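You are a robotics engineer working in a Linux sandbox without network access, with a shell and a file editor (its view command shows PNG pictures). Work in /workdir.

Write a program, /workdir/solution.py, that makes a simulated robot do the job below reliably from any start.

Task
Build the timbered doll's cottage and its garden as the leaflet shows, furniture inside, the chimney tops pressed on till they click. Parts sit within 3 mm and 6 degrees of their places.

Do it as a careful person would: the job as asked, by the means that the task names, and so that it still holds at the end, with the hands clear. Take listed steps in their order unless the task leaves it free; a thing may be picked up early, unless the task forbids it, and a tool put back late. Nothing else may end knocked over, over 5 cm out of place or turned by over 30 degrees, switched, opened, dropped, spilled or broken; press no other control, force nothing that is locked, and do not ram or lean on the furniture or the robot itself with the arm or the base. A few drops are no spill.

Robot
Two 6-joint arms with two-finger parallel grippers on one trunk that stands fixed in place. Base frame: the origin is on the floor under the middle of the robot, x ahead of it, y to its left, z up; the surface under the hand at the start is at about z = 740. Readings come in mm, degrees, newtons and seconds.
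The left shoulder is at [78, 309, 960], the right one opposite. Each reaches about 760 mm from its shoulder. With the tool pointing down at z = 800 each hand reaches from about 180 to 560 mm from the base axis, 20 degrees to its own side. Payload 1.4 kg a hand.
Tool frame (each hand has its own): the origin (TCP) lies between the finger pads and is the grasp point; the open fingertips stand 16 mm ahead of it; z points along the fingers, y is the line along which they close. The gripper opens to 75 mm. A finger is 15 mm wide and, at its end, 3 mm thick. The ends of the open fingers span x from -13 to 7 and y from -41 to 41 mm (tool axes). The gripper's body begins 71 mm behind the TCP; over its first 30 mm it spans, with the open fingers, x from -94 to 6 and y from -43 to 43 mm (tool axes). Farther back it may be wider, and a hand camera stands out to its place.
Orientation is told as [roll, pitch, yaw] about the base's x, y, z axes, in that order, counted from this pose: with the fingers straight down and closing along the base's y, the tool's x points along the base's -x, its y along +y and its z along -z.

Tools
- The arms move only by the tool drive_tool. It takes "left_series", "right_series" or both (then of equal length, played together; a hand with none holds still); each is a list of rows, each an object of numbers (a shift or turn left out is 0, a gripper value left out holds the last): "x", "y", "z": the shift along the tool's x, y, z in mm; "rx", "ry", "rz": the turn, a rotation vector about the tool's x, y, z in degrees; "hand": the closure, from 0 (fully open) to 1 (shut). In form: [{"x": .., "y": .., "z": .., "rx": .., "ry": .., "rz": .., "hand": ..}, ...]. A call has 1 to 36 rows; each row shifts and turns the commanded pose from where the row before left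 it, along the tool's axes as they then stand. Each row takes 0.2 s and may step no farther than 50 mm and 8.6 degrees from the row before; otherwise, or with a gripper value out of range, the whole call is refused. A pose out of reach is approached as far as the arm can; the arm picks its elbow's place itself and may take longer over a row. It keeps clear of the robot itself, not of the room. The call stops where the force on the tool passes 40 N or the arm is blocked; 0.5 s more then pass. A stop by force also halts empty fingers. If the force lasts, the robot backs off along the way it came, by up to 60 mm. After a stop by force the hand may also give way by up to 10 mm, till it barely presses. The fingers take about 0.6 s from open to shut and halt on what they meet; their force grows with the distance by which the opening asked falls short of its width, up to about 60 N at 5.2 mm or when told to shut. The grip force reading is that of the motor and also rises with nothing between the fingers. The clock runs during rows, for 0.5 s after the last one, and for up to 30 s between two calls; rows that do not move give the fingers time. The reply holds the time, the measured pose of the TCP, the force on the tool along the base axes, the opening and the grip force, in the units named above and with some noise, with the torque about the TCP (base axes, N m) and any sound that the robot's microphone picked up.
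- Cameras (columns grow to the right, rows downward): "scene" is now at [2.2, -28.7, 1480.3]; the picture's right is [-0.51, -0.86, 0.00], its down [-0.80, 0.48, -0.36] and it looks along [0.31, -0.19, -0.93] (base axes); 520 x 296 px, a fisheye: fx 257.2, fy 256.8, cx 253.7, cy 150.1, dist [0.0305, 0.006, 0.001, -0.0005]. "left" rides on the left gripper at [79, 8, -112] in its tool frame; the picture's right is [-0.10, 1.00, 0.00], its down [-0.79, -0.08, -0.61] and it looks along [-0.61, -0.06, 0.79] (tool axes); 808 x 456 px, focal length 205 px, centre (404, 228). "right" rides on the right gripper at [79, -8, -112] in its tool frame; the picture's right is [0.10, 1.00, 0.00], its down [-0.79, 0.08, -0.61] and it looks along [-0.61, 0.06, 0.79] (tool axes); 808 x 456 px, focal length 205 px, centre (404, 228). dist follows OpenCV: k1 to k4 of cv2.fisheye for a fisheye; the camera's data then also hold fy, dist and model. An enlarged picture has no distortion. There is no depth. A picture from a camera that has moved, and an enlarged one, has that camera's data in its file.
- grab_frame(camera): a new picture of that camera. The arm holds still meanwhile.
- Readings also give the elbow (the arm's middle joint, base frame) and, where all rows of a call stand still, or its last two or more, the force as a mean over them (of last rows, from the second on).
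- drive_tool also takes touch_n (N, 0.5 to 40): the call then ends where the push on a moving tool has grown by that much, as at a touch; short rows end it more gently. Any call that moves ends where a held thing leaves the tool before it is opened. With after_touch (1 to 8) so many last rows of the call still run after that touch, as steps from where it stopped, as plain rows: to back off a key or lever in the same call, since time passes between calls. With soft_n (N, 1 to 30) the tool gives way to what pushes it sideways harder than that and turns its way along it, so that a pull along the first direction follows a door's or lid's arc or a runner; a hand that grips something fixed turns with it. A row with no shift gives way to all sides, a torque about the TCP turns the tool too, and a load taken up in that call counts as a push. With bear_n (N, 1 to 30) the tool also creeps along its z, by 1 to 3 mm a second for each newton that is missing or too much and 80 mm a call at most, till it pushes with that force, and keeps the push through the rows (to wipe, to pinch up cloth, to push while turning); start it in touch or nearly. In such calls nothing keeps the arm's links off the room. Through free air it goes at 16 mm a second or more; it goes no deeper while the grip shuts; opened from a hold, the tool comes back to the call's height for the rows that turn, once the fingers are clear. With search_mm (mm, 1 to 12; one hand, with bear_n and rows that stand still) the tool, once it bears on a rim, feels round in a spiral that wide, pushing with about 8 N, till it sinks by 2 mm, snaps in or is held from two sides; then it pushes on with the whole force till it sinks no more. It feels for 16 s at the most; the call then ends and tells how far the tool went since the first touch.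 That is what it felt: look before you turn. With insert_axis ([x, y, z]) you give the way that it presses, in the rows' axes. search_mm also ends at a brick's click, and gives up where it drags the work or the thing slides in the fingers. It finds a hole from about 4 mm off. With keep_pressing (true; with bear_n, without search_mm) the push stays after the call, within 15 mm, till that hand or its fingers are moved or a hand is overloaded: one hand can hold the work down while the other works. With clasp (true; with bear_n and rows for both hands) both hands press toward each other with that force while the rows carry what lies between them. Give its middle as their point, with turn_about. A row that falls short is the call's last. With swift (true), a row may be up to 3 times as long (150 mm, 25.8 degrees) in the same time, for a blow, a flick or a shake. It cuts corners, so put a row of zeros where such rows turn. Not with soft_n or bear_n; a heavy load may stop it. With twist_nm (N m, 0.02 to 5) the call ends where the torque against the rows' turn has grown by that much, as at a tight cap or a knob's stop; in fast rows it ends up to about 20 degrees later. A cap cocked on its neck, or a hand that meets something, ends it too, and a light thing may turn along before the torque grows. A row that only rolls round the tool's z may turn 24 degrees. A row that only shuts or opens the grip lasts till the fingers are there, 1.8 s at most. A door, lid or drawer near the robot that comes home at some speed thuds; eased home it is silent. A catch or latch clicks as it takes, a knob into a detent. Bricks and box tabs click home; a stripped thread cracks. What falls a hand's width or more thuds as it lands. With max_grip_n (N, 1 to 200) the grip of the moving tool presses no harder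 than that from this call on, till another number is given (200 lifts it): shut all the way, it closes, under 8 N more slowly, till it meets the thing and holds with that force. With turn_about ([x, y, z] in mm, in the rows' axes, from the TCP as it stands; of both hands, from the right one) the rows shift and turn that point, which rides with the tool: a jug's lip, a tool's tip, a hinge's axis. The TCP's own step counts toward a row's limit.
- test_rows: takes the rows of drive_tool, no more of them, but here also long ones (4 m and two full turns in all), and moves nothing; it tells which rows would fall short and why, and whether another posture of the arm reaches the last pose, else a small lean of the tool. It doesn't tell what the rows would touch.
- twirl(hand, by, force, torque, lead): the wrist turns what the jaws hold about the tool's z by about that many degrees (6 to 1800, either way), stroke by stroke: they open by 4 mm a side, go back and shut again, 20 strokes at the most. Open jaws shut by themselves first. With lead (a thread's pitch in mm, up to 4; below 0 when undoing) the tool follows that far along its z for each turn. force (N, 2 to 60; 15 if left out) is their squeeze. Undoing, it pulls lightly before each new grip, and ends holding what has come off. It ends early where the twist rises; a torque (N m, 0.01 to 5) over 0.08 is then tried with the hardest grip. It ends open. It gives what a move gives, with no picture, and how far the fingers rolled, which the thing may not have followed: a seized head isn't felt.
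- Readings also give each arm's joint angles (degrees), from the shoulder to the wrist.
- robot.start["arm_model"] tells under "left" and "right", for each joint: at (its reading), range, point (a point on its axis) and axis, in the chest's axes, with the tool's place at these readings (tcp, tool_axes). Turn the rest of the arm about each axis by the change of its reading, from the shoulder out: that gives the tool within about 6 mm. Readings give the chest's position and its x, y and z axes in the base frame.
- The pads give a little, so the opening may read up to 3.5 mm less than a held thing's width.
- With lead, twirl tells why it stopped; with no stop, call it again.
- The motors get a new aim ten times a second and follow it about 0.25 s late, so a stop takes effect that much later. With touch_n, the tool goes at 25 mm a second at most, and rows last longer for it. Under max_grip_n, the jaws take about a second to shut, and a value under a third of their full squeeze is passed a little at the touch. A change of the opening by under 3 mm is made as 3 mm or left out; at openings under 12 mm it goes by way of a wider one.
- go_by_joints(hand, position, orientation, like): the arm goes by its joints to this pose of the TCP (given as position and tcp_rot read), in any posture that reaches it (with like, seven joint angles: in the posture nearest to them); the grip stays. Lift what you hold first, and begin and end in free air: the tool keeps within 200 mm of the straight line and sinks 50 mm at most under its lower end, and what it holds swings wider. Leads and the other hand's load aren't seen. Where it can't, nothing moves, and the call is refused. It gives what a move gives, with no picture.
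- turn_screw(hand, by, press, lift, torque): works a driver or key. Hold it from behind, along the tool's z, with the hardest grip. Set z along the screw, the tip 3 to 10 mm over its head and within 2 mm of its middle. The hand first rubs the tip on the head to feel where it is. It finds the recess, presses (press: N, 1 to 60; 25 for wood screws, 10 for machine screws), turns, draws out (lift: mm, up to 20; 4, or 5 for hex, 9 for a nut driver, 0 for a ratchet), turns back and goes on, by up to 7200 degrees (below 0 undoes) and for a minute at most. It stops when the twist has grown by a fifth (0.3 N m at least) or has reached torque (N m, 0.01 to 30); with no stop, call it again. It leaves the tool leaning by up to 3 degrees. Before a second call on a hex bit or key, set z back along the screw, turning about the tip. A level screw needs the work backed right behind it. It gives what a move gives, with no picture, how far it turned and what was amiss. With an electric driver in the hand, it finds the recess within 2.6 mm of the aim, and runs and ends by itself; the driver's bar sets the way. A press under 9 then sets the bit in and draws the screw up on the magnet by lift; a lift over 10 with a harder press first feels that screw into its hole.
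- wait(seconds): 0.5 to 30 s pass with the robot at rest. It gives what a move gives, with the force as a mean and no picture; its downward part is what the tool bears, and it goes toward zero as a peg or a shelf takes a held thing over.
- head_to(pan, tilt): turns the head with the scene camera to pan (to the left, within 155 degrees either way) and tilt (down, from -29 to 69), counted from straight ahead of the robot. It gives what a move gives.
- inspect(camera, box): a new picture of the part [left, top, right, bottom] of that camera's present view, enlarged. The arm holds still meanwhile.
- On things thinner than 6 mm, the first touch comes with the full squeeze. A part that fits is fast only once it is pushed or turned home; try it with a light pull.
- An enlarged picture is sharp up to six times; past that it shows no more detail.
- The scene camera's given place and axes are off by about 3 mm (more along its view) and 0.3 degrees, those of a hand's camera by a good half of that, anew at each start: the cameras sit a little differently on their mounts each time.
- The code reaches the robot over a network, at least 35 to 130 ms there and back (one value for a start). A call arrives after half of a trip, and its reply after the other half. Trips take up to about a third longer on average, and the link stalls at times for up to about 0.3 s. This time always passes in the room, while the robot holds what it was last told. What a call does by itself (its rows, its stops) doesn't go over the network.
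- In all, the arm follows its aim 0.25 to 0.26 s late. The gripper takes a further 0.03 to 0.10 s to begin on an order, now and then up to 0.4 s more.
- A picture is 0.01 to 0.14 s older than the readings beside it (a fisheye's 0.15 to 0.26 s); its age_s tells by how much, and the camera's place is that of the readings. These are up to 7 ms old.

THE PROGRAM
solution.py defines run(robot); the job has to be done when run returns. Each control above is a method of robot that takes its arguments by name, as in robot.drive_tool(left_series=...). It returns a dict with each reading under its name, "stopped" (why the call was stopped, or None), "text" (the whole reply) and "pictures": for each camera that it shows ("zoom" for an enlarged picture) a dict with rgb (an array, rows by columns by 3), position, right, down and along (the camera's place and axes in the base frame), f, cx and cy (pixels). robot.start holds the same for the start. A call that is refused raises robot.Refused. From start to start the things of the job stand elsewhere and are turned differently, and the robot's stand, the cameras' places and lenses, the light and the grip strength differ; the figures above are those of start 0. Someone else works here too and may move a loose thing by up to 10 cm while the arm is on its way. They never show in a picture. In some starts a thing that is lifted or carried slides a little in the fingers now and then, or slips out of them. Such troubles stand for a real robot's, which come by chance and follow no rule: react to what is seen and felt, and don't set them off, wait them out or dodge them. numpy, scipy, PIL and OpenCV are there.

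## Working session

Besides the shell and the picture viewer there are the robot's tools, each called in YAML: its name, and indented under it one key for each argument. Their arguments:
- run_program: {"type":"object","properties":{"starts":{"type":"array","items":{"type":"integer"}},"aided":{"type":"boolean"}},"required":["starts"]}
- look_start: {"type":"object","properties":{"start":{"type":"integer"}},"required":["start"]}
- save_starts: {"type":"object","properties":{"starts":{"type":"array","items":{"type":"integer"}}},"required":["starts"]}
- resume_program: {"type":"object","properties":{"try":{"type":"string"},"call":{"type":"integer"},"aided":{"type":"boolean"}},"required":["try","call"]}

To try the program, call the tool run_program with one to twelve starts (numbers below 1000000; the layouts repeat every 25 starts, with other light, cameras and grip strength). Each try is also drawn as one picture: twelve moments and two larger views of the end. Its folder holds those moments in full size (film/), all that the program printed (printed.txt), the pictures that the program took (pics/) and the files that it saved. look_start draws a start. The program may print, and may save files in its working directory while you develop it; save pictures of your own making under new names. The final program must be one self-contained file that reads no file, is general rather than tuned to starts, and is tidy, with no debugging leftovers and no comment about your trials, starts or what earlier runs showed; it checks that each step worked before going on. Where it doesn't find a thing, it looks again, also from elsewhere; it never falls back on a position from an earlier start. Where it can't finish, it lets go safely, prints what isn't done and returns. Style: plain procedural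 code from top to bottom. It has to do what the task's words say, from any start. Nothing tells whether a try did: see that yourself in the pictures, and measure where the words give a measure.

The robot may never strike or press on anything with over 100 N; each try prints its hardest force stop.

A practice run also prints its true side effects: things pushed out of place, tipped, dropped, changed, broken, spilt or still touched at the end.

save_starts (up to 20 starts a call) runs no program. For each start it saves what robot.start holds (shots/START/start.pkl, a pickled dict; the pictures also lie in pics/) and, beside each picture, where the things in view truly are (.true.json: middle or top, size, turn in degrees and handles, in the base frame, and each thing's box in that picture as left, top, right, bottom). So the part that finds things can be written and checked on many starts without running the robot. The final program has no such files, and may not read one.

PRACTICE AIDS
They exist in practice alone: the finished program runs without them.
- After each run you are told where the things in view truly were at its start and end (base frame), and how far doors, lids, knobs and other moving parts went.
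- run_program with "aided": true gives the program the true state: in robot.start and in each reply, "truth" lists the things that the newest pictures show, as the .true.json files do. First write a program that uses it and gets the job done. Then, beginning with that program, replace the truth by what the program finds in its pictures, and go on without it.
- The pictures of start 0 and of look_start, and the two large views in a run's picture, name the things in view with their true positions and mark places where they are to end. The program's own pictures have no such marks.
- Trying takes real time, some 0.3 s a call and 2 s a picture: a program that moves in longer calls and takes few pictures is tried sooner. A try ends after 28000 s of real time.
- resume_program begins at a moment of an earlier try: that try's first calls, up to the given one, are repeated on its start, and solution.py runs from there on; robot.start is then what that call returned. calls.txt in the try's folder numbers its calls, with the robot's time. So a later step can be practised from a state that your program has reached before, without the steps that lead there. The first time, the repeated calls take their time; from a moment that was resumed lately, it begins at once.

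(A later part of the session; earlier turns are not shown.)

```bash
cd /workdir && cat src/c_see.py src/d_arm.py
```

```text
# ---------------------------------------------------------------------------
# Pictures: projecting shapes into them and fitting poses to their edges
# ---------------------------------------------------------------------------

BLOOM = 0.22  # pixels by which a bright face seems to spread into a black one


def camera_pose(picture):
    R = np.column_stack([picture["right"], picture["down"], picture["along"]])
    u, _, vt = np.linalg.svd(R)
    return pose(picture["position"], u @ vt)


def make_view(picture, T):
    """A picture without distortion, with the pose of its camera."""
    image = np.asarray(picture["rgb"], np.float32)
    return {"image": cv2.GaussianBlur(image, (0, 0), 0.7), "T": T, "f": float(picture["f"]),
            "centre": np.array([picture["cx"], picture["cy"]], float) - 0.5,
            "size": np.array(image.shape[1::-1]), "gain": np.ones(3)}


def project(view, points):
    """Pixels and depths of points."""
    local = apply(inverse(view["T"]), points)
    depth = np.maximum(local[..., 2], 1e-3)
    return view["centre"] + view["f"] * local[..., :2] / depth[..., None], local[..., 2]


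def rays(view, pixels):
    """Directions through pixels, scaled to unit depth."""
    local = np.c_[(pixels - view["centre"]) / view["f"], np.ones(len(pixels))]
    return local @ view["T"][:3, :3].T


def sample(view, pixels):
    flat = pixels.reshape(-1, 2).astype(np.float32)
    rows = -(-len(flat) // 1000)
    grid = np.resize(flat, (rows, 1000, 2))
    got = cv2.remap(view["image"], grid, None, cv2.INTER_LINEAR, borderMode=cv2.BORDER_REPLICATE)
    return got.reshape(-1, 3)[:len(flat)].reshape(pixels.shape[:-1] + (3,))


def lit(colour, up):
    """How a colour looks on a face whose normal points so far up: sides are dim and warm, highlights subdued."""
    colour = colour * (1 - np.float32([0.45, 0.48, 0.52]) * (1 - np.clip(up, -0.5, 1)))
    return np.minimum(colour, 0.35 * colour + 128)


def cast(bodies, origin, directions):
    """What rays meet first: its depth, its colour and its normal."""
    n = len(directions)
    depth, facing = np.full(n, np.inf), np.tile(Z, (n, 1))
    colour = np.tile(np.array(TABLE, float), (n, 1))
    for form, T in bodies:
        o = apply(inverse(T), origin)
        d = directions @ T[:3, :3]
        per = (1 / np.where(np.abs(d) < 1e-9, 1e-9, d)).astype(np.float32)
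        a, b = (form["low"].min(0) - o) * per, (form["high"].max(0) - o) * per
        near = np.flatnonzero(np.maximum(np.minimum(a, b).max(1), 0) <= np.maximum(a, b).min(1))
        enter, leave = 0.0, np.inf
        for k in range(3):
            a = (form["low"][:, k] - o[k]).astype(np.float32) * per[near, k, None]
            b = (form["high"][:, k] - o[k]).astype(np.float32) * per[near, k, None]
            enter, leave = np.maximum(enter, np.minimum(a, b)), np.minimum(leave, np.maximum(a, b))
        ray, part = np.nonzero(enter <= leave)
        if not len(ray):
            continue
        ray = near[ray]
        normals = form["planes"][part, :, :3]
        rate = np.einsum("ijk,ik->ij", normals, d[ray])
        rate[np.abs(rate) < 1e-9] = 1e-9
        t = -(form["planes"][..., :3] @ o + form["planes"][..., 3])[part] / rate
        entering = np.where(rate < 0, t, -np.inf)
        face, first = entering.argmax(1), entering.max(1)
        hit = np.flatnonzero((first <= np.where(rate > 0, t, np.inf).min(1)) & (first > 0) & (first < depth[ray]))
        hit = hit[np.argsort(-first[hit])]
        depth[ray[hit]], colour[ray[hit]] = first[hit], form["colours"][part[hit]]
        facing[ray[hit]] = normals[hit, face[hit]] @ T[:3, :3].T
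    return depth, colour, facing


def visible_edges(view, bodies, wanted, pitch=5.0, most=900):
    """Points on the edges of the wanted bodies that should show, with the colours on both sides."""
    origin = view["T"][:3, 3]
    found = []
    for index in wanted:
        form, T = bodies[index]
        facing = np.einsum("ijk,ik->ij", form["sides"], apply(inverse(T), origin) - form["at"]) > 0
        pixel, depth = project(view, apply(T, form["at"]))
        keep = np.where(form["smooth"], facing[:, 0] != facing[:, 1], facing.any(1))
        keep &= (depth > 20) & (pixel > 4).all(1) & (pixel < view["size"] - 5).all(1)
        keep = np.flatnonzero(keep)
        run = project(view, apply(T, form["at"][keep] + 0.1 * form["along"][keep]))[0] - pixel[keep]
        share = np.linalg.norm(run, axis=1) * 10 * form["length"][keep] / pitch
        share *= min(1, 2 * most / (np.minimum(share, 1).sum() + 1))
        chosen = form["lot"][keep] < share
        keep, run = keep[chosen], unit(run[chosen])
        found.append((np.full(len(keep), index), keep, form["at"][keep], pixel[keep], depth[keep],
                      np.c_[-run[:, 1], run[:, 0]]))
    body, number, at, pixel, depth, normal = (np.concatenate(column) for column in zip(*found))
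    n = len(body)
    met, colour, facing = cast(bodies, origin, rays(view, np.r_[pixel, pixel - normal, pixel + normal]))
    _, before, after = lit(colour, facing[:, 2:]).reshape(3, n, 3)
    masked = (before[:, 0] < 0) | (after[:, 0] < 0)
    keep = (met[:n] > depth - 0.15) & (np.linalg.norm(after - before, axis=1) > 14) & ~masked
    return {"body": body[keep], "number": number[keep], "at": at[keep], "normal": normal[keep],
            "before": before[keep], "after": after[keep]}


def edge_points(edges, bodies):
    points = np.zeros_like(edges["at"])
    for index in np.unique(edges["body"]):
        mine = edges["body"] == index
        points[mine] = apply(bodies[index][1], edges["at"][mine])
    return points


def edge_response(view, edges, pixel, reach):
    """How steep the picture is at whole pixels along each edge's normal, and how much it looks like that edge."""
    steps = np.arange(-reach - 2, reach + 3)
    profile = sample(view, pixel[:, None] + steps[None, :, None] * edges["normal"][:, None]) / view["gain"]
    slope = np.linalg.norm(profile[:, 3:-1] - profile[:, 1:-3], axis=2)
    logs = np.log(profile + 20)
    before, after = logs[:, :-4] - np.log(edges["before"] + 20)[:, None], logs[:, 4:] - np.log(edges["after"] + 20)[:, None]
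    miss = colour_miss(before, 0.6, 0.25) + colour_miss(after, 0.6, 0.25) + colour_miss(after - before, 0.45, 0.18)
    strength = (slope / (0.15 * np.linalg.norm(edges["after"] - edges["before"], axis=1)[:, None] + 6)) ** 2
    return slope, strength / (1 + strength) * 1.6 / (1 + miss)


def colour_miss(ratio, shade_scale, hue_scale):
    """The squared size of a logarithmic colour ratio, with shade forgiven more than hue."""
    shade = ratio.mean(-1, keepdims=True)
    return (shade[..., 0] / shade_scale) ** 2 + ((ratio - shade) ** 2).sum(-1) / hue_scale ** 2


def edge_matches(view, edges, pixel, reach):
    """For each edge point the three best places along its normal, and their quality."""
    slope, quality = edge_response(view, edges, pixel, reach + 1)
    left, middle, right = slope[:, :-2], slope[:, 1:-1], slope[:, 2:]
    quality = np.where((middle >= left) & (middle > right), quality[:, 1:-1], 0)
    offset = np.arange(-reach, reach + 1) + 0.5 * (left - right) / np.minimum(left - 2 * middle + right, -1e-6)
    light = edges["after"].sum(1), edges["before"].sum(1)
    offset += BLOOM * ((light[0] - light[1]) / (light[0] + light[1]))[:, None]
    best = np.argsort(-quality, axis=1)[:, :3]
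    return np.take_along_axis(offset, best, 1), np.take_along_axis(quality, best, 1)


def edge_gradient(view, points, normal):
    """How far an edge point moves along its normal in the picture, per millimetre in space."""
    local = apply(inverse(view["T"]), points)
    g = np.c_[normal, -(normal * local[:, :2]).sum(1) / local[:, 2]] * (view["f"] / local[:, 2:])
    return g @ view["T"][:3, :3].T


def pick_matches(offset, quality, moved, sigma):
    """The residual and weight of the match that best suits the present fit."""
    residual = offset - moved[:, None]
    weight = np.where(quality > 0.12, quality, 0) / (1 + (residual / sigma) ** 2) ** 2
    best = weight.argmax(1)[:, None]
    return np.take_along_axis(residual, best, 1)[:, 0], np.take_along_axis(weight, best, 1)[:, 0]


def spread(mm, degrees):
    """The covariance of a pose from its standard deviations."""
    return np.diag(np.r_[np.broadcast_to(mm, 3), np.radians(np.broadcast_to(degrees, 3))] ** 2.0)


def best_shift(view, edges, pixel, reach):
    """The shift of all edge points in the picture that most of them agree with."""
    quality = edge_response(view, edges, pixel, reach)[1]
    grid = np.mgrid[-reach:reach + 1, -reach:reach + 1].reshape(2, -1).T
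    grid = grid[np.linalg.norm(grid, axis=1) <= reach]
    heading = np.round(np.arctan2(edges["normal"][:, 1], edges["normal"][:, 0]) * 12 / np.pi).astype(int) % 24
    votes = np.zeros(len(grid))
    for h in np.unique(heading):
        mine = heading == h
        at = grid @ unit(edges["normal"][mine].mean(0))
        votes += np.interp(at, np.arange(-reach, reach + 1), quality[mine].sum(0)) / mine.sum() ** 0.25
    return grid[votes.argmax()]


def view_slack(view, point):
    """How far what one view tells of a pose may be off, however sharp it is: most of all along its line of sight."""
    sight = point - view["T"][:3, 3]
    slack = spread(0.15, 0.2)
    slack[:3, :3] += np.outer(sight, sight) * 0.005 ** 2
    return slack


def fit(views, bodies, wanted, T, cov, camera=False, reaches=(5, 3, 2), search=0, most=900):
    """Refines the pose T, of the wanted bodies or of the camera, so that their edges meet those seen.

    Returns the pose, its covariance and the share of the edges that were found.
    """
    prior, information = T, np.linalg.inv(cov)
    bodies, views = list(bodies), list(views)
    for stage, reach in enumerate(([search] if search else []) + list(reaches)):
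        if camera:
            views = [dict(view, T=T) for view in views]
        else:
            for index in wanted:
                bodies[index] = (bodies[index][0], T)
        groups = []
        for view in views:
            edges = visible_edges(view, bodies, wanted, 3.0, most)
            if len(edges["at"]) < 6:
                continue
            points = edge_points(edges, bodies)
            pixel = project(view, points)[0]
            g = edge_gradient(view, points, edges["normal"])
            J = np.c_[g, np.cross(points - T[:3, 3], g)] * (-1 if camera else 1)
            slack = view_slack(view, T[:3, 3]) * (len(views) > 1)
            if search and stage == 0:
                offset = edges["normal"] @ best_shift(view, edges, pixel, reach)
                groups.append((J, np.tile(offset[:, None], 3), np.full((len(J), 3), 0.2), slack))
            else:
                groups.append((J, *edge_matches(view, edges, pixel, reach), slack))
        if not groups:
            return prior, cov, 0.0
        away, twists = twist_between(prior, T), np.zeros((len(groups), 6))
        for sigma in np.geomspace(reach * 0.9, max(0.7, reach * 0.3), 6):
            told, met = [], []
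            for (J, offset, quality, slack), own in zip(groups, twists):
                residual, weight = pick_matches(offset, quality, J @ own, sigma)
                weighted = J.T * weight / (1.5 * max(1.0, sigma)) ** 2
                damping = np.linalg.inv(np.eye(6) + weighted @ J @ slack)
                told.append((damping @ weighted @ J, damping @ weighted @ (residual + J @ own), slack))
                met.append((weight > 0.08) & (np.abs(residual) < 1.2))
            normal_matrix = information + sum(A for A, _, _ in told)
            twist = np.linalg.solve(normal_matrix, sum(b for _, b, _ in told) - information @ away)
            twists = [twist + slack @ (b - A @ twist) for A, b, slack in told]
        T = nudged(T, twist)
    return T, np.linalg.inv(normal_matrix), float(np.concatenate(met).mean())
# ---------------------------------------------------------------------------
# Arms: kinematics, and learning how the true hand differs from its readings
# ---------------------------------------------------------------------------

HANDS = ("left", "right")
JOINTS = [0, 1, 3, 4, 5, 6]
STRAIGHT_ELBOW = 22.0
# Unknowns of an arm: shift and tilt of its foot, and per joint its offset, sag and backlash,
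# and the shift and turn of its camera on the mount.
FOOT, OFFSET, SAG, BACKLASH, MOUNT = (slice(k, k + 6) for k in range(0, 30, 6))
ARM_DOUBT = np.r_[[12.0] * 3, [0.012] * 3, [2.0] * 6, 0.01, 0.15, 0.15, 0.5, 0.5, 0.01,
                  0.12, 0.04, 0.04, 0.04, 0.1, 0.1, [1.7] * 3, [0.003] * 3]
MODEL_NOISE = spread(0.3, 0.07)


def read_pose(reply, hand):
    R = Rotation.from_euler("xyz", reply[hand + "_tcp_rot"], degrees=True).as_matrix()
    return pose(reply[hand + "_position"], R @ DOWN)


def make_arm(start, hand):
    model = start["arm_model"][hand]
    chest = np.array([0.0, 0.0, np.round(start["chest position"][2])])
    u, _, vt = np.linalg.svd(np.array(model["tool_axes"]).T)
    arm = {"hand": hand, "at": np.array(model["at"])[JOINTS], "range": np.array(model["range"])[JOINTS],
           "points": np.array(model["point"])[JOINTS] + chest, "axes": unit(np.array(model["axis"])[JOINTS]),
           "tool": pose(model["tcp"] + chest, u @ vt)}
    arm.update(q=arm["at"].copy(), aim=arm["tool"], lean=np.zeros(6), kit=np.eye(4), held=None,
               width=start[hand + "_gripper_width"], errors=np.zeros(30), doubt=np.diag(ARM_DOUBT ** 2),
               mount=inverse(arm["tool"]) @ camera_pose(start["pictures"][hand]), bias=np.zeros(6),
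               lens=dict(make_view(start["pictures"][hand], None), image=None))
    square = np.array([0, 0, 90, 90, 90, 0.0])
    arm["tool"], arm["points"], arm["axes"] = chain(arm, square)
    arm["at"] = square
    return arm


def chain(arm, q):
    """The tool's pose and the joints' points and axes at the angles q, as the robot reckons them."""
    R, t = np.eye(3), np.zeros(3)
    points, axes = np.zeros((6, 3)), np.zeros((6, 3))
    for i, angle in enumerate(np.radians(q - arm["at"])):
        points[i], axes[i] = R @ arm["points"][i] + t, R @ arm["axes"][i]
        R = R @ rodrigues(arm["axes"][i] * angle)
        t = points[i] - R @ arm["points"][i]
    return pose(t, R) @ arm["tool"], points, axes


def jacobian(point, points, axes):
    """The twist at a point per degree of each joint."""
    return np.radians(np.vstack([np.cross(axes, point - points).T, axes.T]))


def solve_joints(arm, T):
    """Joint angles for reckoned tool poses, elbow up, and how far the poses lie out of reach."""
    P, A = arm["points"], arm["axes"]
    whole = T @ inverse(arm["tool"])
    R = whole[..., :3, :3]
    wrist = R @ [P[5, 0], P[5, 1], P[4, 2]] + whole[..., :3, 3] - P[0]
    azimuth = np.arctan2(wrist[..., 1], wrist[..., 0])
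    c, s = np.cos(azimuth)[..., None], np.sin(azimuth)[..., None]
    radial, across = c * R[..., 0, :] + s * R[..., 1, :], c * R[..., 1, :] - s * R[..., 0, :]
    pitch, swing = np.arctan2(radial[..., 2], R[..., 2, 2]), -np.arcsin(np.clip(across[..., 2], -1, 1))
    roll = np.arctan2(across[..., 0], across[..., 1])
    drop = P[3, 2] - P[4, 2]
    out = np.hypot(wrist[..., 0], wrist[..., 1]) + P[0, 0] + drop * np.sin(pitch) - P[1, 0]
    up = wrist[..., 2] + P[0, 2] + drop * np.cos(pitch) - P[1, 2]
    upper, fore = np.linalg.norm(P[2] - P[1]), np.linalg.norm(P[3] - P[2])
    span = np.hypot(out, up)
    bend = np.arccos(np.clip((span ** 2 - upper ** 2 - fore ** 2) / (2 * upper * fore), -1, 1))
    shoulder = np.arctan2(out, up) - np.arctan2(fore * np.sin(bend), upper + fore * np.cos(bend))
    elbow = bend - np.arctan2(P[3, 0] - P[2, 0], P[3, 2] - P[2, 2])
    change = [azimuth * A[0, 2], shoulder, elbow, pitch - shoulder - elbow, swing * A[4, 0], roll * A[5, 2]]
    return arm["at"] + np.degrees(np.stack(change, -1)), span - upper - fore


def foot_of(arm, errors):
    return arm["kit"] @ turned(pose(errors[FOOT][:3]), rodrigues(errors[FOOT][3:]), arm["points"][0])


def true_chain(arm, q, lean, errors=None):
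    """The tool's true pose in the kit's frame, with the joints' points, axes and loads."""
    errors = arm["errors"] if errors is None else errors
    T, P, A = chain(arm, q)
    weights = ((1, 12, P[1:3].mean(0)), (2, 10, P[2:4].mean(0)), (3, 6, P[4]), (5, 8, P[5] + 40 * T[:3, 2]))
    load = sum(newtons / 1000 * (np.cross(centre - P, -Z) * A).sum(1) * (np.arange(6) <= link)
               for link, newtons, centre in weights)
    T, P, A = chain(arm, q + errors[OFFSET] + errors[SAG] * load - errors[BACKLASH] * lean)
    foot = foot_of(arm, errors)
    return foot @ T, apply(foot, P), A @ foot[:3, :3].T, load


def mount_of(arm, errors=None):
    return nudged(arm["mount"], (arm["errors"] if errors is None else errors)[MOUNT])


def camera_model(arm, q, errors):
    """The hand camera's true pose, and its derivative by the arm's unknowns."""
    T, P, A, load = true_chain(arm, q, arm["lean"], errors)
    camera = T @ mount_of(arm, errors)
    J = jacobian(camera[:3, 3], P, A)
    K, R, O = arm["kit"][:3, :3], T[:3, :3], np.zeros((3, 3))
    foot = np.block([[K, np.cross(K.T, camera[:3, 3] - P[0]).T], [O, K]])
    return camera, np.hstack([foot, J, J * load, -J * arm["lean"], np.block([[R, O], [O, R]])])


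def learn_arm(arm, q, camera, cov):
    """A Kalman step: the camera was seen to be there at the angles q."""
    errors = arm["errors"]
    for _ in range(3):
        expected, H = camera_model(arm, q, errors)
        gain = arm["doubt"] @ H.T @ np.linalg.inv(H @ arm["doubt"] @ H.T + cov)
        errors = arm["errors"] + gain @ (twist_between(expected, camera) + H @ (errors - arm["errors"]))
    arm["errors"], arm["doubt"] = errors, arm["doubt"] - gain @ H @ arm["doubt"]


def rough_joints(arm, goals):
    """The readings at which the tool is near true poses, and a cost that is infinite out of reach."""
    q, beyond = solve_joints(arm, inverse(foot_of(arm, arm["errors"])) @ goals)
    q = q - arm["errors"][OFFSET]
    room = np.minimum(q - arm["range"][:, 0], arm["range"][:, 1] - q)
    room[..., 2] = np.minimum(room[..., 2], q[..., 2] - STRAIGHT_ELBOW)
    room[..., 4] -= 8
    cost = (np.clip(1 - (room - 6) / 16, 0, None) ** 2).sum(-1)
    return q, np.where((room.min(-1) > 6) & (beyond < 0), cost, np.inf)


def joints_for(arm, goal):
    """The readings at which the tool truly is at goal."""
    q = rough_joints(arm, goal)[0]
    return q - arm["errors"][SAG] * true_chain(arm, q, np.zeros(6))[3]


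def tool_of(arm):
    return true_chain(arm, arm["q"], arm["lean"])[0]


def note_joints(arm, q):
    arm["lean"] = np.clip(arm["lean"] + np.where(np.abs(q - arm["q"]) > 0.04, q - arm["q"], 0) / 0.15, -1, 1)
    arm["q"] = q


def read_joints(arm, reply):
    """The joint angles that best agree with all readings of a reply."""
    q = np.array(reply[arm["hand"] + "_joint angles"])[JOINTS]
    T, P, A = chain(arm, q)
    weight = np.r_[[1 / 0.12] * 3, [1 / 0.0012] * 3]
    J = np.vstack([jacobian(T[:3, 3], P, A) * weight[:, None], np.eye(6) / 0.05])
    miss = np.r_[twist_between(T, read_pose(reply, arm["hand"])) * weight, np.zeros(6)]
    return q + np.linalg.lstsq(J, miss, rcond=None)[0]


def rows_through(start, poses):
    """Rows of drive_tool that take the commanded pose from start through the poses."""
    rows = []
    for goal in poses:
        distance, angle = gap(start, goal)
        count = int(max(distance / 48, angle / 8.4)) + 1
        twist = twist_between(start, goal) / count
        for _ in range(count):
            local = np.r_[twist[:3] @ start[:3, :3], np.degrees(twist[3:] @ start[:3, :3])]
            rows.append(dict(zip(("x", "y", "z", "rx", "ry", "rz"), local.tolist())))
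            start = nudged(start, twist)
    return rows
```

```bash
cd /workdir && cat src/e_plan.py src/e_route.py
```

```text
# ---------------------------------------------------------------------------
# Planning: clearances, paths and grips
# ---------------------------------------------------------------------------

TRAVEL_ROOM = 14.0  # what a travelling arm keeps clear, as it trails its command
LEVERS = np.radians([700, 700, 480, 300, 230, 170.0])  # millimetres per degree of each joint, at the most


def other_hand(hand):
    return HANDS[1 - HANDS.index(hand)]


def link_poses(T, points, axes):
    ends = [points[1], points[2], points[3], apply(T, WRIST)]
    along = [unit(b - a) for a, b in zip(ends, ends[1:])]
    return [pose(a, np.column_stack([np.cross(axes[2], z), axes[2], z])) for a, z in zip(ends, along)]


def finger_poses(T, width):
    return [T @ pose((0, side * max(width, 0) / 2, 0)) for side in (-1, 1)]


def arm_bodies(arm, q=None):
    T, P, A, _ = true_chain(arm, arm["q"] if q is None else q, arm["lean"])
    return ([(PALM_MASK, T)] + list(zip(FINGER_MASKS, finger_poses(T, arm["width"])))
            + list(zip(LINK_MASKS, link_poses(T, P, A))))


def part_pose(job, part):
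    return tool_of(job["arms"][part["hand"]]) @ part["in hand"] if part["hand"] else part["T"]


def goal_of(job, part):
    """Where a part belongs, given how the part that takes it has come to sit."""
    if part["kind"] not in BEARERS:
        return part["goal"]
    bearer = bearer_of(job, part)
    nominal = min(variants(KINDS[bearer["kind"]], bearer["goal"]), key=lambda T: gap(T, bearer["T"])[1])
    return bearer["T"] @ inverse(nominal) @ part["goal"]


def bearer_of(job, part):
    return next((other for other in job["parts"] if other["kind"] == BEARERS.get(part["kind"])), None)


def part_bodies(job, without=()):
    return [(KINDS[part["kind"]]["shape"], part_pose(job, part)) for part in job["parts"]
            if (part["hand"] or part["T"] is not None) and not any(part is other for other in without)]


def obstacles(bodies):
    """The planes and bounding boxes of all solids of bodies, in the kit's frame."""
    planes, low, high = [], [], []
    for form, T in bodies:
        planes.append(form["planes"] @ inverse(T))
        middle, half = apply(T, (form["low"] + form["high"]) / 2), (form["high"] - form["low"]) / 2 @ np.abs(T[:3, :3].T)
        low.append(middle - half)
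        high.append(middle + half)
    return np.concatenate(planes), np.concatenate(low), np.concatenate(high)


def surroundings(job, hand, without=(), other_arm=True):
    """What an arm and its load have to keep clear of."""
    arm = job["arms"][hand]
    return obstacles(FIXED + [(ROOM, np.eye(4)), (TRUNK, arm["kit"])] + part_bodies(job, [arm["held"], *without])
                     + arm_bodies(job["arms"][other_hand(hand)]) * other_arm)


def clearance(around, points, limit):
    """The least distance from points to the obstacles, up to limit; negative inside of them."""
    planes, low, high = around
    near = np.flatnonzero((low < points.max(0) + limit).all(1) & (high > points.min(0) - limit).all(1))
    apart = 0.0
    for k in range(3):
        apart = apart + np.maximum(np.maximum(low[near, k] - points[:, k, None], points[:, k, None] - high[near, k]), 0) ** 2
    i, j = np.nonzero(apart < limit ** 2)
    if not len(i):
        return limit
    distance = (np.einsum("ijk,ik->ij", planes[near[j], :, :3], points[i]) + planes[near[j], :, 3]).max(1)
    return min(limit, np.where(apart[i, j] > 0, np.maximum(distance, np.sqrt(apart[i, j])), distance).min())


def finger_points(T, width):
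    points = FINGER_SKIN + [0, width / 2, 0]
    return apply(T, np.r_[points, points * [1, -1, 1]])


def arm_clearance(arm, around, q, width, limit, load=None):
    """How clear the arm is at the angles q; its palm and links are given some room of their own."""
    T, P, A, _ = true_chain(arm, q, np.zeros(6))
    least = clearance(around, finger_points(T, width), limit)
    if load is not None:
        least = clearance(around, apply(T, load), max(least, 0.1)) if least > 0 else least
    for points in [apply(T, PALM_SKIN)] + [apply(L, link) for L, link in zip(link_poses(T, P, A), LINK_SKINS)]:
        if least > 0:
            least = min(least, clearance(around, points, least + 5) - 5)
    return least


def load_of(arm):
    part = arm["held"]
    return apply(part["in hand"], KINDS[part["kind"]]["skin"]) if part else None


def way_is_clear(room_at, a, b):
    """Walks from the angles a to b in steps that the clearance found allows."""
    length, done = np.linalg.norm((b - a) * LEVERS) + 1e-6, 0.0
    while done < 1:
        room = room_at(a + (b - a) * done)
        if room < 0:
            return False
        done += (room + 7) / length
    return True


def plan_path(job, hand, goal):
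    """Joint angles to pass on the way to goal, or None."""
    arm, around = job["arms"][hand], surroundings(job, hand)
    start, load = arm["q"], load_of(arm)
    ends = [min(TRAVEL_ROOM, arm_clearance(arm, around, q, arm["width"], TRAVEL_ROOM, load) - 1) for q in (start, goal)]

    def room_at(q):
        needed = min(end + 0.25 * np.linalg.norm((q - at) * LEVERS) for end, at in zip(ends, (start, goal)))
        return arm_clearance(arm, around, q, arm["width"], 36, load) - min(needed, TRAVEL_ROOM)

    if ends[1] < 0:
        return None
    if way_is_clear(room_at, start, goal):
        return [goal]
    low, high = arm["range"][:, 0] + 8, arm["range"][:, 1] - 8
    low[2], low[4], high[4] = STRAIGHT_ELBOW + 8, 20, 160
    trees = [[(start, [])], [(goal, [])]]
    for attempt in range(400):
        mine, theirs = trees[attempt % 2], trees[1 - attempt % 2]
        q, trail = mine[job["dice"].integers(len(mine))]
        lift = np.array([0, -1.0, 0.3, 0.7, 0, 0]) * job["dice"].uniform(4, 30)
        new = np.clip(q + lift + job["dice"].normal(0, min(2 + attempt / 4, 22), 6), low, high)
        if room_at(new) < 0 or not way_is_clear(room_at, q, new):
            continue
        mine.append((new, trail + [q]))
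        for there, rest in sorted(theirs, key=lambda node: np.linalg.norm((node[0] - new) * LEVERS))[:2]:
            if way_is_clear(room_at, new, there):
                path = trail + [q, new, there] + rest[::-1]
                return (path[::-1] if attempt % 2 else path)[1:]
    return None


# ---------------------------------------------------------------------------
# Grips, and routes from where a part is to where it belongs
# ---------------------------------------------------------------------------

GROUND_CORNER, GROUND_SIZE = np.array([-400, -650]), np.array([600, 1300])  # of the height map, in cells of 1 mm
MARGINS, MARGIN_COSTS = (1, 2, 4, 7), np.array([np.inf, 3.0, 1.2, 0.4, 0.0])
LEANS = (0, -3, 3, -6, 6, -9, 9, -12, 12, -15, 15, -18, 18)  # of the pads, where the arm cannot reach otherwise
BACK_OFF = 35.0
TABLE_COST, HANDOVER_COST = 6.0, 8.0


def ground_under(bodies, ground):
    """A height map with bodies added."""
    ground = ground.copy()
    for form, T in bodies:
        corners = apply(T, form["points"])[:, :2] - GROUND_CORNER
        (x0, y0), (x1, y1) = np.clip([corners.min(0), corners.max(0) + 1], 0, GROUND_SIZE).astype(int)
        spots = np.mgrid[x0:x1, y0:y1, :1].reshape(3, -1).T + np.r_[GROUND_CORNER + 0.5, 0]
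        tops = 1e5 * (1 - cast([(form, T)], 1e5 * Z, spots - 1e5 * Z)[0])
        ground[x0:x1, y0:y1] = np.maximum(ground[x0:x1, y0:y1], tops.reshape(x1 - x0, y1 - y0))
    return ground


def ground_of(job, without=()):
    if "ground" not in job:
        job["ground"] = ground_under(FIXED + [(LEAFLET, np.eye(4))], np.full(GROUND_SIZE, TABLE_Z, np.float32))
        job["ground"][:max(0, int(job["arms"]["left"]["kit"][0, 3] + PLATFORM[0] - GROUND_CORNER[0]))] = PLATFORM[1]
    return ground_under(part_bodies(job, list(without) + [part for part in job["parts"] if part["hand"]]), job["ground"])


def cells_of(points):
    """Where points lie in a flattened height map."""
    x, y = (np.clip(points[..., k] - GROUND_CORNER[k], 0, GROUND_SIZE[k] - 1).astype(np.int32) for k in (0, 1))
    return x * np.int32(GROUND_SIZE[1]) + y


def widened(ground):
    """The height map grown by each of the margins."""
    return [cv2.dilate(ground, cv2.getStructuringElement(cv2.MORPH_ELLIPSE, (2 * r + 1, 2 * r + 1))).ravel() + 0.7 * r - 0.4
            for r in MARGINS]


def spread_out(poses, points):
    """Points, alike or each pose's own, as all the poses place them."""
    poses = poses.astype(np.float32)
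    return points.astype(np.float32) @ np.swapaxes(poses[..., :3, :3], -1, -2) + poses[..., None, :3, 3]


def hand_distance(points, width, slack):
    """How far points in the tool's frame are from a hand that closes to width from slack a side wider."""
    x, y, z = points[..., 0], np.abs(points[..., 1]) - width / 2, points[..., 2]
    heights, rears, thicks = np.array(FINGER)[::-1].T
    finger = np.maximum.reduce([z - 16, x - FINGER_FRONT, 0.7 * (np.interp(z, heights, rears) - x),
                                y - slack - np.interp(z, heights, thicks), 5 * (0.9 - y)])
    palm = np.maximum.reduce([z + 56, np.abs(points[..., 1]) - 50, -102 - x, x - 108, np.minimum(x - 12, z + 96)])
    return np.minimum(finger, palm)


def grips_of(kind):
    """All ways to take a kind of part: the tool's poses in its frame, the widths, the costs and the pads' middles."""
    if "grips" in kind:
        return kind["grips"]
    planes, grips, dice = kind["shape"]["planes"], [], np.random.default_rng(0)
    heights, rears, _ = np.array(FINGER)[::-1].T
    for rank, (axis, bounds) in enumerate(kind["faces"]):
        normal, extent = np.eye(3)[axis], np.ptp(bounds, axis=1)
        width, narrow = extent[axis], np.delete(extent, axis).min() < 14
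        ticks = [[b.mean()] if k == axis else np.arange(b[0] + 0.75, b[1], 1.5) for k, b in enumerate(bounds)]
        face = np.stack(np.meshgrid(*ticks), -1).reshape(-1, 3)
        for side in (1, -1):
            surface = face + side * normal * (width / 2 - 0.2)
            face = face[(surface @ planes[..., :3].transpose(0, 2, 1) + planes[:, None, :, 3]).max(2).min(0) < 0.8]
        pitch = np.clip(extent / 8, 3, 12)
        spots = np.unique(np.round((face - bounds.mean(1)) / pitch), axis=0) * pitch + bounds.mean(1)
        for angle in range(0, 360, 10):
            for side in (1, -1):
                z = turn(normal, angle) @ np.roll(normal, 1)
                R = np.column_stack([np.cross(side * normal, z), side * normal, z])
                tips = np.concatenate([spots - ahead * z for ahead in ((9, 12, 14.5) if narrow else (9,))])
                x, _, depth = np.moveaxis((face - tips[:, None]) @ R, -1, 0)
                inset = np.minimum.reduce([16 - depth, depth + 17, FINGER_FRONT - x, 0.7 * (x - np.interp(depth, heights, rears))])
                weight = np.clip(inset / 4, 0, 1)
                keep = (weight.sum(1) > 1) & (depth.min(1) > -45)
                weight, tips, swallowed = weight[keep], tips[keep], -depth[keep].min(1)
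                area = weight.sum(1)
                pad = weight @ face / area[:, None]
                span = weight @ (face ** 2).sum(1) / area - (pad ** 2).sum(1)
                cost = (12 / (span + 1) + 8 / (area + 1) + np.linalg.norm((pad - kind["middle"])[:, :2], axis=1) / 18
                        + np.maximum(0, swallowed - 5) / 40)
                G = np.tile(pose(R=R), (len(tips), 1, 1))
                G[:, :3, 3] = tips
                room = hand_distance((kind["skin"] - tips[:, None]) @ R, width, 6).min(1, initial=9)
                cost = cost + np.clip((3 - room) / 1.5, 0, None) ** 2
                keep = np.flatnonzero((room > 0.9) & (cost < 14))
                keep = keep[np.argsort(cost[keep] + dice.random(len(keep)))[:7 if z[2] > 0.2 else 12 if rank else 45]]
                grips.append((G[keep], np.full(len(keep), width), cost[keep], pad[keep]))
    kind["grips"] = dict(zip(("G", "width", "cost", "pad"), (np.concatenate(column) for column in zip(*grips))))
    return kind["grips"]


def variants(kind, T):
    """The poses that put a part where T does."""
    return np.array([T @ flat_pose(0, 0, 0, angle) for angle in kind["turns"] or range(0, 360, 15)])


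def leaned(tools, pads, degrees):
    """Tool poses turned about the pads, so that the line they close along is out of level."""
    R = Rotation.from_rotvec(unit(np.cross(tools[:, :3, 1], Z)) * np.radians(degrees)).as_matrix()
    tools = tools.copy()
    tools[:, :3, :3], tools[:, :3, 3] = R @ tools[:, :3, :3], pads + np.einsum("ijk,ik->ij", R, tools[:, :3, 3] - pads)
    return tools


def reach_costs(arm, tools, rise):
    """What speaks against tool poses for the arm itself, which also has to rise and back off from them."""
    cost = np.full(len(tools), np.inf)
    k = np.flatnonzero((tools[:, 2, 2] < 0.2) & (np.abs(tools[:, 2, 1]) < 0.55) & ((tools[:, 2] @ HAND_CORNERS.T).min(1) > TABLE_Z))
    cost[k] = (np.arccos(np.clip(-tools[k, 2, 2], -1, 1)) / 0.9) ** 2 + 4 * tools[k, 2, 1] ** 2
    for before, after in ((0, 0), (rise, 0), (0, -BACK_OFF)):
        cost[k] += rough_joints(arm, pose(before * Z) @ tools[k] @ pose(after * Z))[1] / 3
        k = k[np.isfinite(cost[k])]
    return cost


def room_costs(tools, widths, grounds):
    """What speaks against tool poses in a height map's surroundings."""
    level = np.zeros(len(tools), int)
    k = np.arange(len(tools))
    for points, least in ((PALM_SWEEP, len(MARGINS)), (FINGER_SWEEP, 1)):
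        local = points if least > 1 else points + np.sign(points[:, 1:2]) * widths[k, None, None] / 2 * Y
        placed = spread_out(tools[k], local)
        cells, level[:] = cells_of(placed), 0
        level[k] = least - 1 + sum((placed[..., 2] > ground[cells]).all(1) for ground in grounds[least - 1:])
        k = np.flatnonzero(level >= least)
    return MARGIN_COSTS[level]


def stances(arm, grips, poses, rise, grounds=None, leans=(0,)):
    """For each grip the least cost of holding a part at one of the poses, which pose that is, and the lean."""
    tools = (poses[None] @ grips["G"][:, None]).reshape(-1, 4, 4)
    pads = spread_out(poses, grips["pad"]).transpose(1, 0, 2).reshape(-1, 3)
    widths, cost, lean = np.repeat(grips["width"], len(poses)), np.full(len(tools), np.inf), np.zeros(len(tools))
    for degrees in leans:
        k = np.flatnonzero(np.isinf(cost) & (tools[:, 2, 2] < 0.2) & (np.abs(tools[:, 2, 1]) < (0.1 if degrees else 1)))
        if len(k):
            tried = leaned(tools[k], pads[k], degrees)
            cost[k], lean[k] = reach_costs(arm, tried, rise) + (degrees != 0) * (2 + abs(degrees) / 4), degrees
            tools[k] = np.where(np.isfinite(cost[k])[:, None, None], tried, tools[k])
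    if grounds is not None:
        k = np.flatnonzero(np.isfinite(cost))
        for some in np.array_split(k, len(k) // 500 + 1):
            cost[some] += room_costs(tools[some], widths[some], grounds)
    which = cost.reshape(-1, len(poses)).argmin(1)
    best = np.arange(len(which)) * len(poses) + which
    return {"cost": cost[best], "T": poses[which], "lean": lean[best], "tool": tools[best]}


def goal_stances(job, part, arm, grips, grounds):
    """Stances at a part's goal. A panel may be let go part way down its grooves, or leaning in their mouths."""
    kind, depth, best = KINDS[part["kind"]], part["depth"], None
    ways = [(depth, LEANS[:1], 0), (25, LEANS[:1], 1.5), (8, LEANS[1:], 1.5)][:3 if depth > 25 else 1]
    for sunk, leans, extra in ways:
        if best is None or (best["cost"] + grips["cost"]).min() > extra + 2:
            way = stances(arm, grips, variants(kind, shifted(goal_of(job, part), (depth - sunk) * Z)), sunk + 16, grounds, leans)
            way.update(cost=way["cost"] + extra, sunk=np.full(len(way["cost"]), sunk))
            if best is not None:
                kept = best["cost"] <= way["cost"]
                for name in way:
                    way[name][kept] = best[name][kept]
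            best = way
    return best


def resting_places(job, kind, ground):
    """Free places on the mat where a part can be put down in between."""
    rests = [rest for rest in rests_of(kind, 0.25) if rest[2, 3] + kind["middle"] @ rest[2, :3] > 4]
    if not rests:
        return np.zeros((0, 4, 4))
    dice, count = job["dice"], 1500
    middle = (job["arms"]["left"]["kit"] @ [380, 0, 0, 1])[:2]
    spots = dice.uniform((MAT_BOX[0], middle[1] - 330), (MAT_BOX[1], middle[1] + 330), (count, 2))
    poses = np.array([flat_pose(*spot, 0, dice.uniform(0, 360)) @ rests[dice.integers(len(rests))] for spot in spots])
    cells = cells_of(spread_out(poses, kind["skin"][::1 + len(kind["skin"]) // 300]))
    off_mat = np.uint8(np.abs(ground) > 0.5)
    room = cv2.distanceTransform(1 - off_mat, cv2.DIST_L2, 3).ravel()[cells].min(1)
    order = np.argsort(np.linalg.norm(spots - middle, axis=1) / 12 - np.minimum(room, 30) + dice.uniform(0, 12, count))
    return poses[order[room[order] > 6][:70]]


def handover_costs(kind, grips):
    """For each pair of grips, what speaks against two hands having them at once, and the part's turn between them."""
    turns = np.array([flat_pose(0, 0, 0, angle) for angle in kind["turns"] or (0, 90, 180, 270)])
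    between = np.linalg.inv(grips["G"])[:, None, None] @ turns[None, None] @ grips["G"][None, :, None]
    room = np.full(between.shape[:3], -1.0)
    a, b, c = np.nonzero(between[..., 2, 2] < 0.5)
    for some in np.array_split(np.arange(len(a)), len(a) // 2000 + 1):
        points = HAND_OUTLINE + np.sign(HAND_OUTLINE[:, 1:2]) * (grips["width"][b[some], None, None] / 2) * Y
        room[a[some], b[some], c[some]] = hand_distance(spread_out(between[a[some], b[some], c[some]], points),
                                                        grips["width"][a[some], None], 6).min(1)
    room = np.minimum(room, room.transpose(1, 0, 2)[..., -np.arange(len(turns))])
    cost = np.where(room > 3, np.clip((9 - room) / 4, 0, None) ** 2, np.inf)
    return cost.min(2), turns[cost.argmin(2)]


def meeting_pose(job, giver, given, taken):
    """A pose in the air at which a part can pass from one grip to another, or None."""
    arms = job["arms"][giver], job["arms"][other_hand(giver)]
    poses = np.tile(np.eye(4), (4000, 1, 1))
    poses[:, :3, :3] = Rotation.from_quat(job["dice"].normal(size=(len(poses), 4))).as_matrix()
    poses[:, :3, 3] = apply(arms[0]["kit"], job["dice"].uniform((330, -120, 930), (480, 120, 1050), (len(poses), 3)))
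    cost = sum(rough_joints(arm, poses @ G @ pose(-back * Z))[1] / 2 + (poses @ G)[:, 2, 2] / 2
               for arm, G in zip(arms, (given, taken)) for back in (0, 60))
    for k in np.argsort(cost)[:25]:
        if np.isfinite(cost[k]):
            q = [rough_joints(arm, poses[k] @ G)[0] for arm, G in zip(arms, (given, taken))]
            arounds = [surroundings(job, arm["hand"], other_arm=False) for arm in arms]
            links = obstacles(arm_bodies(arms[0], q[0])[3:])
            if (all(arm_clearance(arm, around, angles, 30, 30) >= 25 for arm, around, angles in zip(arms, arounds, q))
                    and arm_clearance(arms[1], links, q[1], 30, 20) >= 15):
                return poses[k]
    return None


def some_of(grips, k):
    return {name: column[k] for name, column in grips.items()}


def rise_at(part, T):
    """How far a part at T has to be lifted to be well free."""
    return 12 + (part["depth"] if gap(T, part["goal"])[0] < part["depth"] + 5 else 13)


def arm_fits(job, part, hand, tool):
    """Whether the arm's links are clear with its tool there."""
    arm = job["arms"][hand]
    T, P, A, _ = true_chain(arm, joints_for(arm, tool), np.zeros(6))
    around = surroundings(job, hand, [part], other_arm=False)
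    return all(clearance(around, apply(L, link), 15) > 12 for L, link in zip(link_poses(T, P, A), LINK_SKINS))


def next_leg(job, part):
    """The best next thing to do with a part: to "take" it, or else to bring it to the "goal", "table" or other "hand"."""
    kind, arms = KINDS[part["kind"]], [job["arms"][hand] for hand in HANDS]
    ground = ground_of(job, [part])
    grounds, grips = widened(ground), grips_of(kind)

    def at_goal(grips):
        return [goal_stances(job, part, arm, grips, grounds) for arm in arms]

    if part["hand"]:
        held = {"G": inverse(part["in hand"])[None], "width": np.array([part["width"]]), "cost": np.zeros(1), "pad": part["pad"][None]}
        ends = at_goal(held)
        h = HANDS.index(part["hand"])
        if ends[h]["cost"][0] < part["expected"] + 2 and arm_fits(job, part, HANDS[h], ends[h]["tool"][0]):
            return dict(some_of(ends[h], 0), to="goal")
        grips = {name: np.concatenate([held[name], grips[name]]) for name in grips}
        start = np.full((2, len(grips["G"])), np.inf)
        start[h, 0] = 0
    else:
        picks = [stances(arm, grips, variants(kind, part["T"]), rise_at(part, part["T"]), grounds, LEANS) for arm in arms]
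        start = np.array([pick["cost"] for pick in picks]) + grips["cost"]
    ends = at_goal(grips)
    end = np.array([stance["cost"] for stance in ends])
    places, table, pair, few = [], np.zeros((0,) + end.shape), np.zeros((0, 0)), np.zeros(0, int)
    if (start + end).min() > start.min() + (end + grips["cost"]).min() + TABLE_COST or np.isinf(start + end).all():
        noise = job["dice"].exponential(1.5, end.shape[1])
        ranked = [np.argsort(cost + noise)[:np.isfinite(cost).sum()] for cost in [*start, *(end + grips["cost"])]]
        many, few = (np.unique(np.concatenate([order[:count] for order in ranked])) for count in (200, 45))
        places = resting_places(job, kind, ground)
        table = np.full((len(places),) + end.shape, np.inf)
        for m, place in enumerate(places):
            for h, arm in enumerate(arms):
                table[m, h, many] = stances(arm, some_of(grips, many), variants(kind, place)[::1 + 2 * (not kind["turns"])], 40)["cost"]
        pair, pair_turns = handover_costs(kind, some_of(grips, few))
    checked = {}
    for _ in range(150):
        to_go = end
        for _ in range(2):
            onward = to_go + grips["cost"]
            by_table = table + (table + onward).min((1, 2), keepdims=True) + TABLE_COST
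            by_hand = np.full(end.shape + (len(few),), np.inf)
            by_hand[:, few] = pair + onward[::-1, None, few] + HANDOVER_COST
            options = np.array([end, by_table.min(0, initial=np.inf), by_hand.min(2, initial=np.inf)])
            to_go = options.min(0)
        h, g = np.unravel_index((start + to_go).argmin(), end.shape)
        if np.isinf(start[h, g] + to_go[h, g]):
            break
        way = options[:, h, g].argmin()
        if way == 0:
            leg = dict(some_of(ends[h], g), to="goal")
            if not arm_fits(job, part, HANDS[h], leg["tool"]):
                end[h, g] = np.inf
                continue
        elif way == 1:
            m = by_table[:, h, g].argmin()
            if m not in checked:
                checked[m] = [stances(arm, some_of(grips, many), variants(kind, places[m]), 40, grounds) for arm in arms]
                table[m][:, many] = [stance["cost"] for stance in checked[m]]
                continue
            leg = dict(some_of(checked[m][h], np.searchsorted(many, g)), to="table")
            if not arm_fits(job, part, HANDS[h], leg["tool"]):
                table[m, h, g] = np.inf
                continue
        else:
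            a, b = np.searchsorted(few, g), by_hand[h, g].argmin()
            leg = dict(some_of(grips, few[b]), to="hand", turn=pair_turns[a, b], expected=end[1 - h, few[b]])
            leg["T"] = meeting_pose(job, HANDS[h], grips["G"][g], leg["turn"] @ leg["G"])
            if leg["T"] is None:
                pair[a, b] = np.inf
                continue
        if part["hand"]:
            return leg
        if arm_fits(job, part, HANDS[h], picks[h]["tool"][g]):
            return {**some_of(picks[h], g), **some_of(grips, g), "to": "take", "hand": HANDS[h], "then": leg,
                    "total": start[h, g] + to_go[h, g], "expected": end[h, g] if way == 0 else -np.inf}
        start[h, g] = np.inf
    return None
```

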